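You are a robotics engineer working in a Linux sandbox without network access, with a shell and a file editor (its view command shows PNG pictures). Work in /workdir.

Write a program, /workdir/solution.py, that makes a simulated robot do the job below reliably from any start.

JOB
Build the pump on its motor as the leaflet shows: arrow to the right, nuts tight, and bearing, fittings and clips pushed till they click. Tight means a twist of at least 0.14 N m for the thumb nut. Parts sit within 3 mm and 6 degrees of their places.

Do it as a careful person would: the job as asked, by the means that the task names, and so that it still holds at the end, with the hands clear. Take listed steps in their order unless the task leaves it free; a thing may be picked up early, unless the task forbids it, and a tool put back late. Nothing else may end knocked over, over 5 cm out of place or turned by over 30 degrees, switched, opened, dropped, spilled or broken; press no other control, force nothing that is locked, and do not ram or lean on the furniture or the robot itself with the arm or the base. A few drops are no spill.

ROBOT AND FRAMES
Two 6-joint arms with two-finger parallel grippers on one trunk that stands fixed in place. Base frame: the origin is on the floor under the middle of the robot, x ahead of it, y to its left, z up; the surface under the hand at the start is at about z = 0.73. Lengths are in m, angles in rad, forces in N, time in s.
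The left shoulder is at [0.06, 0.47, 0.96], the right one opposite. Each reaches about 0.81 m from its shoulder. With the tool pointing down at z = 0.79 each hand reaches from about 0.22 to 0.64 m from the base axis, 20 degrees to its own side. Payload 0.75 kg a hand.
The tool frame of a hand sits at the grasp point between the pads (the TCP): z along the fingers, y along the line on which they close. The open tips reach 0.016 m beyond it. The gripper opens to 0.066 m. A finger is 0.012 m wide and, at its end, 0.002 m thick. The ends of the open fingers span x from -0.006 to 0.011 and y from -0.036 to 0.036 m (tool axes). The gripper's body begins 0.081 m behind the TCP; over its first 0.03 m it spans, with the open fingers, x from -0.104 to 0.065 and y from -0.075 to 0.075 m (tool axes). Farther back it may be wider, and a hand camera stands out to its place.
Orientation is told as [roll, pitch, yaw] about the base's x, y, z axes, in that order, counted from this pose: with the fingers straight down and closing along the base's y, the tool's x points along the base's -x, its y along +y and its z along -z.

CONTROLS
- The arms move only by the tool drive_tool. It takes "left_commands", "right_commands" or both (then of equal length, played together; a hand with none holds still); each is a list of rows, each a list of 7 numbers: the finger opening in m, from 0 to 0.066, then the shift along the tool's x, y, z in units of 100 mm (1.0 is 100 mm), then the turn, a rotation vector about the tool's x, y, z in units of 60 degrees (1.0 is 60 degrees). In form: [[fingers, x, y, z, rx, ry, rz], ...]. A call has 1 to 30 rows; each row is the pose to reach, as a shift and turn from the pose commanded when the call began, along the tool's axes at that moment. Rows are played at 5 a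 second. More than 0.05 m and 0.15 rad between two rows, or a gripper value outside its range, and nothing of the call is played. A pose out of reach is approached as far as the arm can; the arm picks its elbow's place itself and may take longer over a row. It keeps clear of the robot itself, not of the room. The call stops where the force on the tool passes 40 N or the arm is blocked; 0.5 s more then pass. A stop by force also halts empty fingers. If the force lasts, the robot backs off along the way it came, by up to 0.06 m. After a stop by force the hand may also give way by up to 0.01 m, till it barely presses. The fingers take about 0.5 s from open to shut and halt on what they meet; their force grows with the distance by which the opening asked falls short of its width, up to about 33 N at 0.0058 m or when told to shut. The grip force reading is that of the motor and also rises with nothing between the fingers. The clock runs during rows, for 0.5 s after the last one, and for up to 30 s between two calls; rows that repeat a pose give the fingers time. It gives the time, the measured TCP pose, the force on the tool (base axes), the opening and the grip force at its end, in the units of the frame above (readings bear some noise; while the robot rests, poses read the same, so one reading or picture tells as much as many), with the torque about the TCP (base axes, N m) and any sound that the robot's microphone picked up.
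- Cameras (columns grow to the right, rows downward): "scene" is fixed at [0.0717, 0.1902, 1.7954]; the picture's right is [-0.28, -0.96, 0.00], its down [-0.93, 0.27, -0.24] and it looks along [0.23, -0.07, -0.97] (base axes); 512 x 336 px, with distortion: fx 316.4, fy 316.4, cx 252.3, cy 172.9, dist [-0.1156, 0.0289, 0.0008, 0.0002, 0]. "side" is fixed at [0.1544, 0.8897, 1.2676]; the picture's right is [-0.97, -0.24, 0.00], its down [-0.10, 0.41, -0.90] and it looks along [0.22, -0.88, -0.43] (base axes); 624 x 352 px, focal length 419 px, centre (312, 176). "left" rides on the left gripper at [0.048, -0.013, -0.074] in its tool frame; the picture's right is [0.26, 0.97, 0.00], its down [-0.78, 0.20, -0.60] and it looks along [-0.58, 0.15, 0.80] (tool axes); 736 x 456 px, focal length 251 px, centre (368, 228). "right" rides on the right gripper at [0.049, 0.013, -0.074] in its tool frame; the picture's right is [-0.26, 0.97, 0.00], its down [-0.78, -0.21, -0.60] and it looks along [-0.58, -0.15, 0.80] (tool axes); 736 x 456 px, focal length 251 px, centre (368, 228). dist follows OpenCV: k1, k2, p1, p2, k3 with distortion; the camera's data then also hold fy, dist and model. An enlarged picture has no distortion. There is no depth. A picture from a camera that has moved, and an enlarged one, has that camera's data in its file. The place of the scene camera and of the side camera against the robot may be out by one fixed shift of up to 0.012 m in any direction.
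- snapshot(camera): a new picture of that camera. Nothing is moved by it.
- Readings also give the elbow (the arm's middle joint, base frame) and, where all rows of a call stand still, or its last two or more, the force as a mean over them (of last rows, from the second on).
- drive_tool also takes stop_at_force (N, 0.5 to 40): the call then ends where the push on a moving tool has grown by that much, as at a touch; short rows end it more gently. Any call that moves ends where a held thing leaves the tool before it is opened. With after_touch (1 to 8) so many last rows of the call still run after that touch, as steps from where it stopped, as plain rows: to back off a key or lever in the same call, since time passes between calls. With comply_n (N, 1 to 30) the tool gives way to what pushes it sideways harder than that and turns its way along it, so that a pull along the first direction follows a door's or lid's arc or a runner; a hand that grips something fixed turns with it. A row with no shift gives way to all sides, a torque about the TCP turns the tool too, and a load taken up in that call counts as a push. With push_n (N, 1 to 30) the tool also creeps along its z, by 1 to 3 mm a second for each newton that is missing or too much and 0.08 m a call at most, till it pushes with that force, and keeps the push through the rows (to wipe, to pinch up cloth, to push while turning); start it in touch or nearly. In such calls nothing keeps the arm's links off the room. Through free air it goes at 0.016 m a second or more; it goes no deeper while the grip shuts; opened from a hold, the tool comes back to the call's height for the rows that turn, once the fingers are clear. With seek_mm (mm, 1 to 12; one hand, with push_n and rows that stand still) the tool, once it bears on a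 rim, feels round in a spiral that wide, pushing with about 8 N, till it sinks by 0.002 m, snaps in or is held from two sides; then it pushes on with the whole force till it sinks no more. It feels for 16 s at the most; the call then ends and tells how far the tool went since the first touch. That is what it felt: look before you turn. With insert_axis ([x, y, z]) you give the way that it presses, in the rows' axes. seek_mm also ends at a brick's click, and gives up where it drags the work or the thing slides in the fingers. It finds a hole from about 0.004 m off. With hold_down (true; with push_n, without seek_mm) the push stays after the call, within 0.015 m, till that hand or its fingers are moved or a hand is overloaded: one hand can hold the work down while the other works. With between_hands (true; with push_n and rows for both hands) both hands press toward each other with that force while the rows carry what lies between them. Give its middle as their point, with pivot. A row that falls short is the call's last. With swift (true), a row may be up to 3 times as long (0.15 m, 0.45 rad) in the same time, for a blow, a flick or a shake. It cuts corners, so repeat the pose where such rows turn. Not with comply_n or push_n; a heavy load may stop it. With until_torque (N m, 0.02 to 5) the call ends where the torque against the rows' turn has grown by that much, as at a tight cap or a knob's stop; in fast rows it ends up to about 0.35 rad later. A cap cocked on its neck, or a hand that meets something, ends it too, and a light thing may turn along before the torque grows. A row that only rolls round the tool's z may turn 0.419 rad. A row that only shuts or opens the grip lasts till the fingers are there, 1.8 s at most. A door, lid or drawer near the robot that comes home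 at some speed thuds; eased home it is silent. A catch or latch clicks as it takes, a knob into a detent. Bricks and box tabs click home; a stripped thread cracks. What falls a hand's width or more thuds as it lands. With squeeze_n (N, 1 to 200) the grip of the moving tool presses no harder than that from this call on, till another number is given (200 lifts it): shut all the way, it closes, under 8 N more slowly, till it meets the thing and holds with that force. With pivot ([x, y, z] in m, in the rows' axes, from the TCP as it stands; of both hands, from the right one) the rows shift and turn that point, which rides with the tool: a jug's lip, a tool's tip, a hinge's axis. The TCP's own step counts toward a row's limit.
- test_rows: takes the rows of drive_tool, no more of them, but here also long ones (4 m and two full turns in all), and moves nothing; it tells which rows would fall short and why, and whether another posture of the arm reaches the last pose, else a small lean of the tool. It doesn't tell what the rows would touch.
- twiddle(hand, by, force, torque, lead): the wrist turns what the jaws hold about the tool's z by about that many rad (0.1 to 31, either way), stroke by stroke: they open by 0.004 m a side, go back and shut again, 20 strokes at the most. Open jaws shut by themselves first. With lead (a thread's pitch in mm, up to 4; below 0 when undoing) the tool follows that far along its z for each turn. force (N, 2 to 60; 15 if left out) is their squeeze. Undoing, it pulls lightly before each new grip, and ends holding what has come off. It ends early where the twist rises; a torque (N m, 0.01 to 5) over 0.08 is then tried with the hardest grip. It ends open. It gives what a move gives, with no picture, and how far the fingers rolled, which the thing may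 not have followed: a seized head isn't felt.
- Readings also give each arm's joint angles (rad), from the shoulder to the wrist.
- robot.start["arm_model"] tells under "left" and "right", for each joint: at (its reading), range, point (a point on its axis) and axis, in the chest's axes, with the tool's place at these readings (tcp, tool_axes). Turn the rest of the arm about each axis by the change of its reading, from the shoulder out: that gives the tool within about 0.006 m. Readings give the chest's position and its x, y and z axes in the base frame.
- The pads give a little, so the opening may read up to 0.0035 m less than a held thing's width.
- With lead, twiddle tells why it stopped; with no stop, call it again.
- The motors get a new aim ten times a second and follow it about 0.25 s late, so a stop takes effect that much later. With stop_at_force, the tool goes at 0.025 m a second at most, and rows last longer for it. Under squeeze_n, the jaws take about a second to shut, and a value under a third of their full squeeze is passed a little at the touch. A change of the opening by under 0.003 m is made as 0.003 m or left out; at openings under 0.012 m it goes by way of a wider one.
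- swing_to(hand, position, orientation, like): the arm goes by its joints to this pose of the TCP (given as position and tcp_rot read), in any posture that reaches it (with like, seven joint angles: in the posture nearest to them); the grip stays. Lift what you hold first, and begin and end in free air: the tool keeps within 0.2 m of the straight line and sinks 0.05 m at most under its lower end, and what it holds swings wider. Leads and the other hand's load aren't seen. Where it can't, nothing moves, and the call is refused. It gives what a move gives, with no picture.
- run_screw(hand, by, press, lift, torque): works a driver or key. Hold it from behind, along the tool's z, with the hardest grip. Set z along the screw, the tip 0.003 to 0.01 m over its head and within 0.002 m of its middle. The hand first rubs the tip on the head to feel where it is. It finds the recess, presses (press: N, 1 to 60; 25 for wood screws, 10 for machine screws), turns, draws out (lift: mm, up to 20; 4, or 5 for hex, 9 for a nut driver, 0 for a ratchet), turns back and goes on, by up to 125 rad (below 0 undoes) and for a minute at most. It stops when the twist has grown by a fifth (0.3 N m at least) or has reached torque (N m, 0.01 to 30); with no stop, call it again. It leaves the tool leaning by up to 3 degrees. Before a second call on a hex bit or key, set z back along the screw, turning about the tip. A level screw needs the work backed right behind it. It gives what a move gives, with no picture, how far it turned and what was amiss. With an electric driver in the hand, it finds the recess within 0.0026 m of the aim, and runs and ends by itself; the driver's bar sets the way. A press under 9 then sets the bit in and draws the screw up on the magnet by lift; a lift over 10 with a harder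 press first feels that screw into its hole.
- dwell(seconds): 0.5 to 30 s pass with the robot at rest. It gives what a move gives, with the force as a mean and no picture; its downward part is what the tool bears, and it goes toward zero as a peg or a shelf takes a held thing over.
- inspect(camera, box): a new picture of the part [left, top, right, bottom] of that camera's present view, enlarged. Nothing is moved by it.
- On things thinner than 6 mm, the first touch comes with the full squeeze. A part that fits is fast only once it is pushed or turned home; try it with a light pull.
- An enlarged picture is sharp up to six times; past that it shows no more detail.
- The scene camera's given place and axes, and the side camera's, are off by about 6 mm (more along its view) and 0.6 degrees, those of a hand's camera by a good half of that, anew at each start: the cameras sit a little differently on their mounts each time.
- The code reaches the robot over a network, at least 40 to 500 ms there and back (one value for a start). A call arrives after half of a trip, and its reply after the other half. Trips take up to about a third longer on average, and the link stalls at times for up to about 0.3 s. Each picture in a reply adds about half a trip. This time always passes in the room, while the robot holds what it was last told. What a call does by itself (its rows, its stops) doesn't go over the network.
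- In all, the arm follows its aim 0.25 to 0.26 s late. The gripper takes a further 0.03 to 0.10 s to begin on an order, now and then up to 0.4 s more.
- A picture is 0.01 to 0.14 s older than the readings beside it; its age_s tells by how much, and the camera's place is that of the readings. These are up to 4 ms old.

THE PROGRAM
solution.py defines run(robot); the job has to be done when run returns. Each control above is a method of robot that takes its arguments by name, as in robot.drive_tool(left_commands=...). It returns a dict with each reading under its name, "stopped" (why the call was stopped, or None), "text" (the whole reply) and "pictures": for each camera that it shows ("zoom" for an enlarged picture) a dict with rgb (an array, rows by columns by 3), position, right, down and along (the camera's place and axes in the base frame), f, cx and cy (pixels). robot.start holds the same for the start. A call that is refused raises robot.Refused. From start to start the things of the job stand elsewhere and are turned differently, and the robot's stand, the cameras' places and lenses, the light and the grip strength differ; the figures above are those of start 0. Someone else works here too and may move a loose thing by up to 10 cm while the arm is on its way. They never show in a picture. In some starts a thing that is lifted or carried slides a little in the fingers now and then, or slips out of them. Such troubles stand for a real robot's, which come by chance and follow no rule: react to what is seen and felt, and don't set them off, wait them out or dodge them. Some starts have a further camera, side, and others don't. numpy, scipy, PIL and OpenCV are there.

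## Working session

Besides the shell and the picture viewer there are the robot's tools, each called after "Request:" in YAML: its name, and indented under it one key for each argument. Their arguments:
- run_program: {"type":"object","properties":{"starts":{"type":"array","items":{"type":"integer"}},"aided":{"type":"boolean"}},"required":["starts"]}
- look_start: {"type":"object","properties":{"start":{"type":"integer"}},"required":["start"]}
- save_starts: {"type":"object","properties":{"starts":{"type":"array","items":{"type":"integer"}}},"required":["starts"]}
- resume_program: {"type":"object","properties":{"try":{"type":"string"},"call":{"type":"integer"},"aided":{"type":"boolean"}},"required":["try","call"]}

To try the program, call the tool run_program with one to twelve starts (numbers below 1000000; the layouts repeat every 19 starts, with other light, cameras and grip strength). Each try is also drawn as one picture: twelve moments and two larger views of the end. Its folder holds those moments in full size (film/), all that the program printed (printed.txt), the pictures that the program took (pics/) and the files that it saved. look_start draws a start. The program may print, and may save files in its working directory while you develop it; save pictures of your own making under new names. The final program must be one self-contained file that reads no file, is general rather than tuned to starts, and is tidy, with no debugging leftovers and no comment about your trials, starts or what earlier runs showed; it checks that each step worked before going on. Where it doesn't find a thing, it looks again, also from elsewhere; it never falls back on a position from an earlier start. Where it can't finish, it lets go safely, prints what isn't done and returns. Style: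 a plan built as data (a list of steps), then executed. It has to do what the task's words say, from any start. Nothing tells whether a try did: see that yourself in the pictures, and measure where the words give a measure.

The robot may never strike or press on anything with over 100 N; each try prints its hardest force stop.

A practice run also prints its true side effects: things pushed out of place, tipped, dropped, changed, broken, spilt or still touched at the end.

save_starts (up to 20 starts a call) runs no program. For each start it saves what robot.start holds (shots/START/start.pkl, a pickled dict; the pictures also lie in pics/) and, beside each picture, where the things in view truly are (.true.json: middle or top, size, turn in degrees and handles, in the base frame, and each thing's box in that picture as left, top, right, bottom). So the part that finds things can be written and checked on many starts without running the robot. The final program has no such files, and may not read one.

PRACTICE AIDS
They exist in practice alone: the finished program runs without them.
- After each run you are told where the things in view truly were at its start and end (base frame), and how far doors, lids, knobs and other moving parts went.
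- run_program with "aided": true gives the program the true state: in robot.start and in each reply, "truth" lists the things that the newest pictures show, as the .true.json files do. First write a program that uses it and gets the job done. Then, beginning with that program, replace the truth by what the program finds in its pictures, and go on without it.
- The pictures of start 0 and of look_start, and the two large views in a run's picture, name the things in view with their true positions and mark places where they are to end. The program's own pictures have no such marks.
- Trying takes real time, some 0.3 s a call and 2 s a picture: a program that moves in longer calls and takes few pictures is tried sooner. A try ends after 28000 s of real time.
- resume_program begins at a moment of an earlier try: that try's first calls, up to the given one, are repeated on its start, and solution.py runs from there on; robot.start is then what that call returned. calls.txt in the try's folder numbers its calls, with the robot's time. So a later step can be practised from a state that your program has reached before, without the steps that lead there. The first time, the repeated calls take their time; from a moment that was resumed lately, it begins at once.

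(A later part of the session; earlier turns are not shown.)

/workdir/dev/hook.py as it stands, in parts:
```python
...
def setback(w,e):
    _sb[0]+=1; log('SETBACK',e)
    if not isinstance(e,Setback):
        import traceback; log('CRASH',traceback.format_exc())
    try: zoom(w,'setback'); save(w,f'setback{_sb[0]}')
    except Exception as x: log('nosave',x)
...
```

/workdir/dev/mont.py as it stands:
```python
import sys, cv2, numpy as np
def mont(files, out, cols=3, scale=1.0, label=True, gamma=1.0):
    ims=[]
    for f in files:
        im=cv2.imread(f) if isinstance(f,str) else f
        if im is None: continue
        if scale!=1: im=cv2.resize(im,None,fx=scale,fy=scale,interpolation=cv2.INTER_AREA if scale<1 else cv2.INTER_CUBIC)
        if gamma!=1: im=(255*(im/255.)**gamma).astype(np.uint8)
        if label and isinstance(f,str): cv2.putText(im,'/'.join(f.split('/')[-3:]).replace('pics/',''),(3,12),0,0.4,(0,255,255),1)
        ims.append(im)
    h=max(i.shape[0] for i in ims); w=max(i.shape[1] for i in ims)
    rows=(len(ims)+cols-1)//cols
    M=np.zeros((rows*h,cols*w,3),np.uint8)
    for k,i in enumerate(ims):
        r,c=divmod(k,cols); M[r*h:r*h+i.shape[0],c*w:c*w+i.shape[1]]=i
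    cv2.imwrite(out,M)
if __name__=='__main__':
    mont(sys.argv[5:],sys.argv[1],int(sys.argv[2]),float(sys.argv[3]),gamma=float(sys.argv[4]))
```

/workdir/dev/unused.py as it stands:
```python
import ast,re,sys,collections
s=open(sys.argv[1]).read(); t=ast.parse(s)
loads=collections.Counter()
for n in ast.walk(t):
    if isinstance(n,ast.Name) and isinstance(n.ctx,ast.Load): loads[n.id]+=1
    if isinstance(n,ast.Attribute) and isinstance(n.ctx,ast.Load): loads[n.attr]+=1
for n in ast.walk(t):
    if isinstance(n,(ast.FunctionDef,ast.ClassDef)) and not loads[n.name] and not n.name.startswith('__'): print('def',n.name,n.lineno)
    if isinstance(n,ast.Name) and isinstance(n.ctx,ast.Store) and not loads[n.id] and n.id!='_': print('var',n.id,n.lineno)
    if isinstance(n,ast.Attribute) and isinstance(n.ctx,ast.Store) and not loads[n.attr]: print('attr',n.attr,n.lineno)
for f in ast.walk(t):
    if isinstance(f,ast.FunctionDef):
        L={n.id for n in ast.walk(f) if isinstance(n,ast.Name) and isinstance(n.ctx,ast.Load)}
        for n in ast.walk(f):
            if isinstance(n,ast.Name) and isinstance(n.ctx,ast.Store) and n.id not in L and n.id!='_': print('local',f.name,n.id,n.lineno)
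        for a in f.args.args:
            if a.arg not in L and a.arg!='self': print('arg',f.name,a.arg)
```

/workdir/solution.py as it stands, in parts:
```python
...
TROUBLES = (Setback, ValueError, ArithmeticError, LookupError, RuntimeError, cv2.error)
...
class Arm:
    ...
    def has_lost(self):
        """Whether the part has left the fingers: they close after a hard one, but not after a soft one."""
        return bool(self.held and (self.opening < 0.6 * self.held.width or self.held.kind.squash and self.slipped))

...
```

```bash
cd /workdir && python3 dev/mont.py dev/m.png 4 0.52 0.7 $(for d in runs/089_*; do echo $d/pics/$(ls $d/pics | grep png | sort -n | tail -1); done); for d in runs/089_*; do ls $d/pics | grep png | sort -n | tail -1; done | tr '\n' ' '
```

```text
1352_zoom.png 1361_zoom.png 1405_zoom.png 1301_zoom.png 1425_zoom.png 1372_zoom.png 1457_zoom.png 1272_zoom.png 1308_zoom.png 1276_zoom.png 1584_zoom.png 1203_zoom.png 
```

View /workdir/dev/m.png

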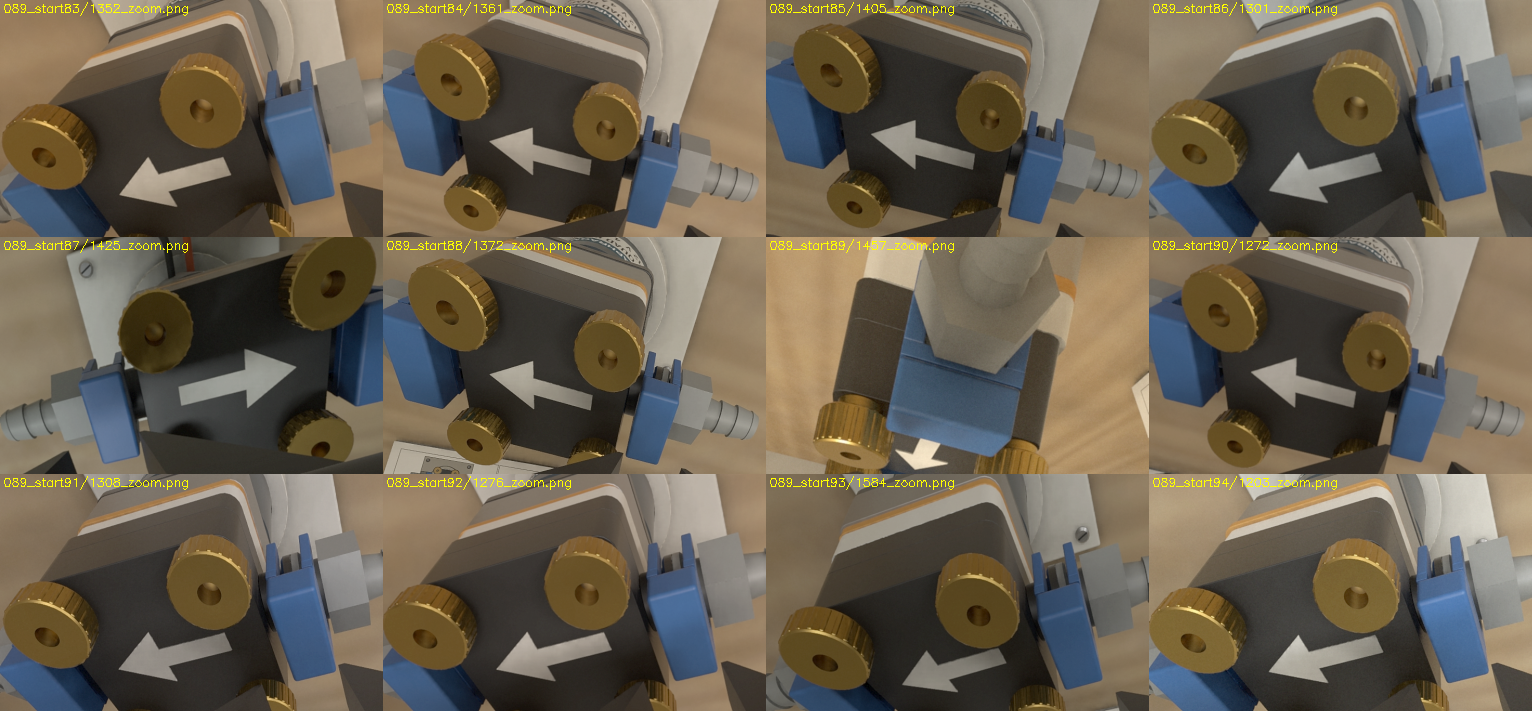

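View /workdir/runs/089_start93/film.png

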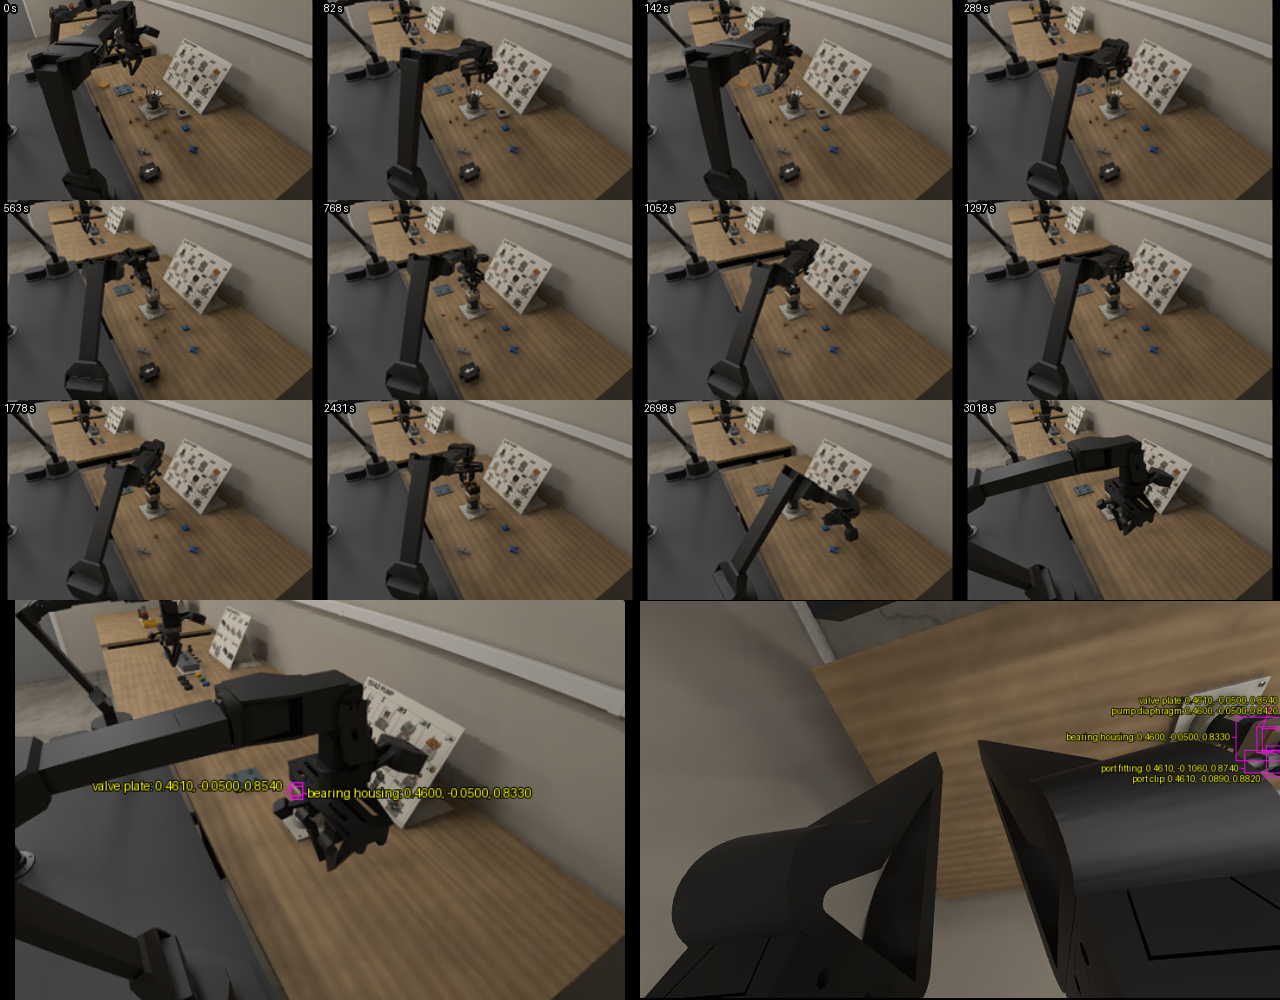

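```bash
cd /workdir && grep -n "def trouble_with" -A22 src/k_work.py; grep -n -o "\(Setback\|Impasse\)(f\?\".*\")" solution.py | cut -c1-130; sed -n 995,1030p solution.py
```

```text
233:    def trouble_with(self, action):
234-        """Runs the action; gives the trouble that it met, if any."""
235-        try:
236-            action()
237-        except (*TROUBLES, self.robot.Refused) as trouble:
238-            setback(self, trouble)
239-            return trouble
240-        return None
241-
242-    def persist(self, action, remedy=None, patience=10):
243-        """Repeats the action, with the remedy after each setback, till it goes through."""
244-        while trouble := self.trouble_with(action):
245-            self.trouble_with(remedy or self.regain)
246-            patience -= getattr(trouble, "weight", 1)
247-            if patience <= 0:
248-                raise Setback(str(trouble))
249-
250-    def stand_down(self):
251-        """Puts down what a hand still holds and takes both hands out of the way."""
252-        if self.holder():
253-            self.set_aside(self.holder())
254-        for arm in self.arms:
255-            self.park(arm)
1043:Setback("out of reach")
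1064:Setback("out of reach")
1075:Setback("out of reach")
1165:Setback(f"the {arm.side} camera doesn't show its fingers")
1236:Setback(f"the {held.kind.name} isn't in the fingers")
1250:Setback(f"the {held.kind.name} has slid off a finger")
1373:Setback(f"the {kind.name} lies the other way round")
1376:Setback(f"the {kind.name} isn't where it was")
1731:Setback("out of reach")
1747:Setback(f"no free way for the {arm.side} arm")
1776:Setback(f"the {arm.side} arm was stopped on its way")
1834:Setback("the motor can't be found")
1844:Setback(f"the {arm.side} camera can't make out the motor")
1880:Impasse(f"no {kind.name} can be found")
1898:Impasse(f"there is no way to take the {thing.kind.name}")
1911:Setback(f"the {kind.name} has been moved")
1914:Setback(f"something is in the way of the {kind.name}")
1917:Setback(f"the hand was stopped on its way to the {kind.name}")
1927:Setback(f"the fingers don't get round the {kind.name}")
1942:Setback(f"the {kind.name} can't be made out in the fingers")
1991:Setback(f"the {kind.name} doesn't come to hand the right way")
2078:Setback(f"the {self.step.name} can't be made out in the fingers")
2136:Setback(f"the {self.step.name} can't be held over its place")
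2166:Setback(f"the {step.name} doesn't go in")
2208:Setback(f"the {name} isn't seen in its place")
2217:Setback(f"no hand can push the {self.step.name}")
2255:Setback(f"the {self.step.name} stands proud of its seat")
2334:Setback(f"the {self.step.name} has been drawn out again")
2342:Setback(f"the {self.step.name} doesn't click")
2410:Setback(f"the {self.step.name} has come off its stud")
2425:Setback(f"the fingers don't find the {self.step.name}")
2443:Setback(f"the hand was stopped beside the {self.step.name}")
2453:Setback(f"no hand can turn the {self.step.name}")
2459:Setback(f"the {self.step.name} doesn't get tight")
2463:Setback(f"the {self.step.name} stands proud of the cover")
        """Plays the joint aims, one a row; tells why the robot stopped, if it did."""
        before, stopped = self.joints, None
        self.jaws = self.jaws if jaws is None else jaws
        for first in range(0, len(aims), 30):
            origin = inv(self.linkage.forward(self.aim)[0])
            steps = [origin @ self.linkage.forward(aim)[0] for aim in aims[first:first + 30]]
            rows = [[float(v) for v in (self.jaws, *step[:3, 3] * 10, *rotvec(step) / (60 * DEG))] for step in steps]
            reply = self.robot.drive_tool(**{f"{self.side}_commands": rows})
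            self.read(reply)
            self.aim = aims[first + len(rows) - 1]
            short = "out of reach" in reply["text"] or np.abs(self.joints - self.aim).max() > ASTRAY
            stopped = reply["stopped"] or ("a row fell short" if short else None)
            if stopped:
                self.slipped |= "left the tool" in stopped
                self.lose_aim()
                break
        self.errors.loosen(self.side, self.joints - before)
        return stopped

    def lose_aim(self):
        """After a stop the robot aims at about where the arm is."""
        self.friction.lose_command(self.joints)
        self.aim = self.joints + self.friction.offset(self.joints)

    def unbend(self, position):
        """Goes by its joints, fingers down: in a straight move a stretched elbow may fold the wrong way."""
        like = np.insert(self.linkage.solve(frame(FINGERS_DOWN, position)), 2, 0).tolist()
        self.read(self.robot.swing_to(hand=self.side, position=list(position), orientation=[0, 0, 0], like=like))
        self.lose_aim()

    def spaced(self, aims):
        """The aims, with rows put between those that lie too far apart."""
        rows = [self.aim]
        for aim in aims:
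            start, count = rows[-1], 0
            while True:
```

```bash
cd /workdir && sed -n 1228,1252p solution.py; sed -n 1755,1777p solution.py; grep -n "slipped" solution.py; grep -n "def setback" -A12 dev/hook.py; grep -h "ROBOT" runs/085_*/out.txt | grep -v "snap" | sed 's/^\[[0-9]* [0-9]*s\] //; s/[0-9.]\+/N/g' | cut -c1-170 | sort | uniq -c | sort -rn | head -12
```

```text
        blockers = self.blockers(arm).add(plate.kind.shape, fit.pose)
        return inv(Fit(MOTOR_STUDS, [fit.traces[0].view], motor, motor, cov, blockers).pose) @ motor @ plate.pose

    def see_load(self, arm, view=None):
        """Finds how the held part sits in the fingers: it may have slid along its axis or swung between the pads.
        Tells whether it could be made out."""
        held = arm.held
        if arm.has_lost():
            raise Setback(f"the {held.kind.name} isn't in the fingers")
        view = view or arm.look(apply(arm.tool() @ held.pose, held.kind.vertices), 0.006)
        blockers = fingers(arm.opening).add(self.pump, inv(arm.tool()) @ self.errors.motor(), edges=False)
        fresh = held.anchor is None
        prior = held.pose if fresh else held.anchor
        for looseness, swings in ((1, [0]), (3, [0, -12, 12, -25, 25, -40, 40])):
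            guesses = [shift(*TIP) @ turn(swing * DEG * Y) @ shift(*-TIP) @ held.pose for swing in swings]
            across = 0.0008 if fresh else 0.00025
            cov = looseness ** 2 * (spread((across, across, 0.001), 0, prior)
                                    + spread(0, DEG * np.array([0.8, 3.0, 0.8]), lever=prior[:3, 3] - TIP))
            fit = locate(held.kind.gripped, [view], guesses, cov, 0.003 * looseness, blockers, prior=prior)
            if fit.support > GOOD_FIT:
                if held.kind.squash and not touches_both(apply(fit.pose, held.kind.cloud), arm.opening):
                    arm.slipped = True
                    raise Setback(f"the {held.kind.name} has slid off a finger")
                held.pose, held.unseen = fit.pose, 0
                if fresh or fit.surprise * looseness > 3:
        arm, level = self.arm, self.lowest(self.arm.tool_at(up[-1]))
        stride = np.linalg.norm(self.probe(up[-1])[1] - self.probe(down[-1])[1], axis=1).max()
        shafts = [[top, *(arm.posture_for(raised(arm.tool_at(top), rung - self.lowest(arm.tool_at(top))))
                          for rung in np.arange(level - RUNG, CARRY_LEVEL - RUNG / 2, -RUNG))]
                  for top in np.linspace(up[-1], down[-1], int(1.2 * stride / RUNG) + 2)[1:-1]]
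        shafts = [up[::-1], *shafts, down[::-1]]
        depths = [depth(shaft) for shaft in shafts]
        rungs = [len(up) - 1, *(min(depths[max(k - 1, 0):k + 3]) for k in range(len(shafts) - 1)), len(down) - 1]
        return [shaft[k] for shaft, a, b in zip(shafts, rungs, rungs[1:])
                for k in np.linspace(a, b, abs(b - a) + 1).round().astype(int)]


def travel(bench, arm, goal):
    """Takes the hand to the pose; with a load it goes slowly and low, so that what slips doesn't fall far."""
    way = Way(bench, arm)
    way.step_out()
    step = way.sidestep(goal)
    via = goal if step is None else moved(goal, step)
    up, down = way.climbs(via)
    postures = way.low(up, down) if arm.held else [*up[1:], up[-1], down[-1], *down[::-1]]
    if arm.follow(postures if step is None else [*postures, *arm.line(via, goal, 0.008)]):
        raise Setback(f"the {arm.side} arm was stopped on its way")

967:        self.held, self.slipped = None, False
1008:                self.slipped |= "left the tool" in stopped
1096:        self.held, self.slipped = thing, False
1101:        return bool(self.held and (self.opening < 0.6 * self.held.width or self.held.kind.squash and self.slipped))
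1249:                    arm.slipped = True
2113:        """Goes on with a plate that has slipped on to the studs; one that hangs there is pushed on its high side."""
93:def setback(w,e):
94-    _sb[0]+=1; log('SETBACK',e)
95-    if not isinstance(e,Setback):
96-        import traceback; log('CRASH',traceback.format_exc())
97-    try: zoom(w,'setback'); save(w,f'setback{_sb[0]}')
98-    except Exception as x: log('nosave',x)
99-def tr(w,name='nut',z=.85):
100-    return [(x['centre'],x['yaw'],x['tilt']) for x in getattr(w.robot,'truth',[]) if name in x['name'] and x['centre'][2]>z]
101-def bends(arm):
102-    tau=-arm.linkage.jacobian(arm.joints).T@np.append(arm.force,arm.torque); d=arm.aim-arm.joints-arm.friction.offset(arm.joints)
103-    log('   BEND',(d*1000).round(),'tau',tau.round(2),'F',arm.force.round(1),arm.torque)
      6    ROBOT drive_tool stopped in row N (right hand): the held thing left the tool; the commanded pose is now the measured one []
      3    ROBOT drive_tool stopped in row N (left hand): the held thing left the tool; the commanded pose is now the measured one []
      1    ROBOT drive_tool stopped in row N (right hand): the held thing left the tool; the commanded pose is now the measured one [('heard', 'thud')]
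```

```bash
cd /workdir && grep -n "def regain" -A22 src/k_work.py; grep -n "has_lost" src/*.py; grep -n "def recover" -A22 src/l_join.py src/m_screw.py | cut -c1-150
```

```text
220:    def regain(self):
221-        """After a setback: takes any push off the hands, and looks below one that has lost its part. What can't
222-        be made out in the fingers may be gone too, and is put down first."""
223-        for arm in self.arms:
224-            arm.ease()
225-            if arm.has_lost() or arm.held and arm.held.unseen > 1:
226-                kind, last = arm.held.kind, apply(arm.tool(), arm.held.middle())
227-                (self.let_go if arm.has_lost() else self.set_aside)(arm)
228-                self.bench.fallen = kind
229-                self.look_round(arm, last)
230-                if norm((last - self.errors.motor()[:3, 3])[:2]) < 0.07:
231-                    self.search_pump(kind)
232-
233-    def trouble_with(self, action):
234-        """Runs the action; gives the trouble that it met, if any."""
235-        try:
236-            action()
237-        except (*TROUBLES, self.robot.Refused) as trouble:
238-            setback(self, trouble)
239-            return trouble
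240-        return None
241-
242-    def persist(self, action, remedy=None, patience=10):
src/g_arm.py:267:    def has_lost(self):
src/h_sight.py:121:        if arm.has_lost():
src/k_work.py:225:            if arm.has_lost() or arm.held and arm.held.unseen > 1:
src/k_work.py:227:                (self.let_go if arm.has_lost() else self.set_aside)(arm)
src/l_join.py:69:    def recover(self):
src/l_join.py-70-        """Lets go of a part that has entered its seat or sticks there. Any other is drawn back, and every second
src/l_join.py-71-        time put down to be taken anew."""
src/l_join.py-72-        if not self.inside:
src/l_join.py-73-            self.shop.regain()
src/l_join.py-74-        self.arm = arm = self.shop.holder() or self.arm
src/l_join.py-75-        if arm.held and not self.inside and norm(self.miss()[:3]) < self.lead + 0.01:
src/l_join.py-76-            back = moved(arm.tool(), self.world()[:3, 2] * (self.lead - self.miss()[2]))
src/l_join.py-77-            self.inside = bool(arm.glide(within_reach(arm, back), 0.005, free=False)) and self.miss()[2] < self.lead / 2
src/l_join.py-78-            self.withdrawals += 1
src/l_join.py-79-            if not self.inside and self.withdrawals % 2 == 0:
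src/l_join.py-80-                self.shop.set_aside(arm)
src/l_join.py-81-        if arm.held and self.inside:
src/l_join.py-82-            self.release()
src/l_join.py-83-
src/l_join.py-84-    def adopt(self):
src/l_join.py-85-        """Goes on with a plate that has slipped on to the studs; one that hangs there is pushed on its high side."""
src/l_join.py-86-        for thing in self.shop.bench.of_kind(self.kind):
src/l_join.py-87-            pose = self.kind.twin(inv(self.shop.errors.motor()) @ thing.pose, self.place)
src/l_join.py-88-            miss, rise = gap(pose, self.place), pose[2, :2]
src/l_join.py-89-            if norm(miss[:2]) < 0.005 and miss[2] < self.step.entry - ENTERED and abs(miss[5]) < 4 * DEG:
src/l_join.py-90-                self.shop.bench.things.remove(thing)
src/l_join.py-91-                self.eyes.list_part(self.step.name, Thing(self.kind, pose))
--
src/l_join.py:239:    def recover(self):
src/l_join.py-240-        """Drawn back out of its bore, the part might take the loose plate with it."""
src/l_join.py-241-        if self.arm.held and norm(self.miss()[:2]) < 0.006 and self.miss()[2] < self.step.entry - 0.0005:
src/l_join.py-242-            self.inside = self.loose = True
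src/l_join.py-243-        super().recover()
src/l_join.py-244-
src/l_join.py-245-    def drive(self):
src/l_join.py-246-        self.loose = True
src/l_join.py-247-
src/l_join.py-248-    def finish(self):
src/l_join.py-249-        if self.loose:
src/l_join.py-250-            self.check()
src/l_join.py-251-            self.push((4, 8))
src/l_join.py-252-            self.loose = False
src/l_join.py-253-        super().finish()
src/l_join.py-254-
src/l_join.py-255-
src/l_join.py-256-class Draping(Joint):
src/l_join.py-257-    """The fingertips reach below the soft sheet, so it is let go a little above its seat."""
src/l_join.py-258-
src/l_join.py-259-    short = 0.005
src/l_join.py-260-
src/l_join.py-261-    def adopt(self):
```

```bash
cd /workdir && PYTHONPATH=. python3 - <<'EOF'
from dev.ed import *
sub('k_work.py','''        """Runs the action; gives the trouble that it met, if any."""
        try:
            action()
        except (*TROUBLES, self.robot.Refused) as trouble:
            setback(self, trouble)
''','''        """Runs the action; reports and gives the trouble that it met, if any."""
        try:
            action()
        except (*TROUBLES, self.robot.Refused) as trouble:
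            setback(self, trouble)
            lost = [arm.held.kind.name for arm in self.arms if arm.has_lost()]
            print(f"Setback: the {lost[0]} has slipped from the fingers" if lost else f"Setback: {trouble}")
''')
EOF
python3 dev/final.py && diff dev/final_089.py solution.py; python3 dev/unused.py solution.py; python3 -c "import solution" && cp solution.py dev/final_090.py
```

```text
2508 lines; longest 120
2007c2007
<         """Runs the action; gives the trouble that it met, if any."""
---
>         """Runs the action; reports and gives the trouble that it met, if any."""
2010a2011,2012
>             lost = [arm.held.kind.name for arm in self.arms if arm.has_lost()]
>             print(f"Setback: the {lost[0]} has slipped from the fingers" if lost else f"Setback: {trouble}")
```

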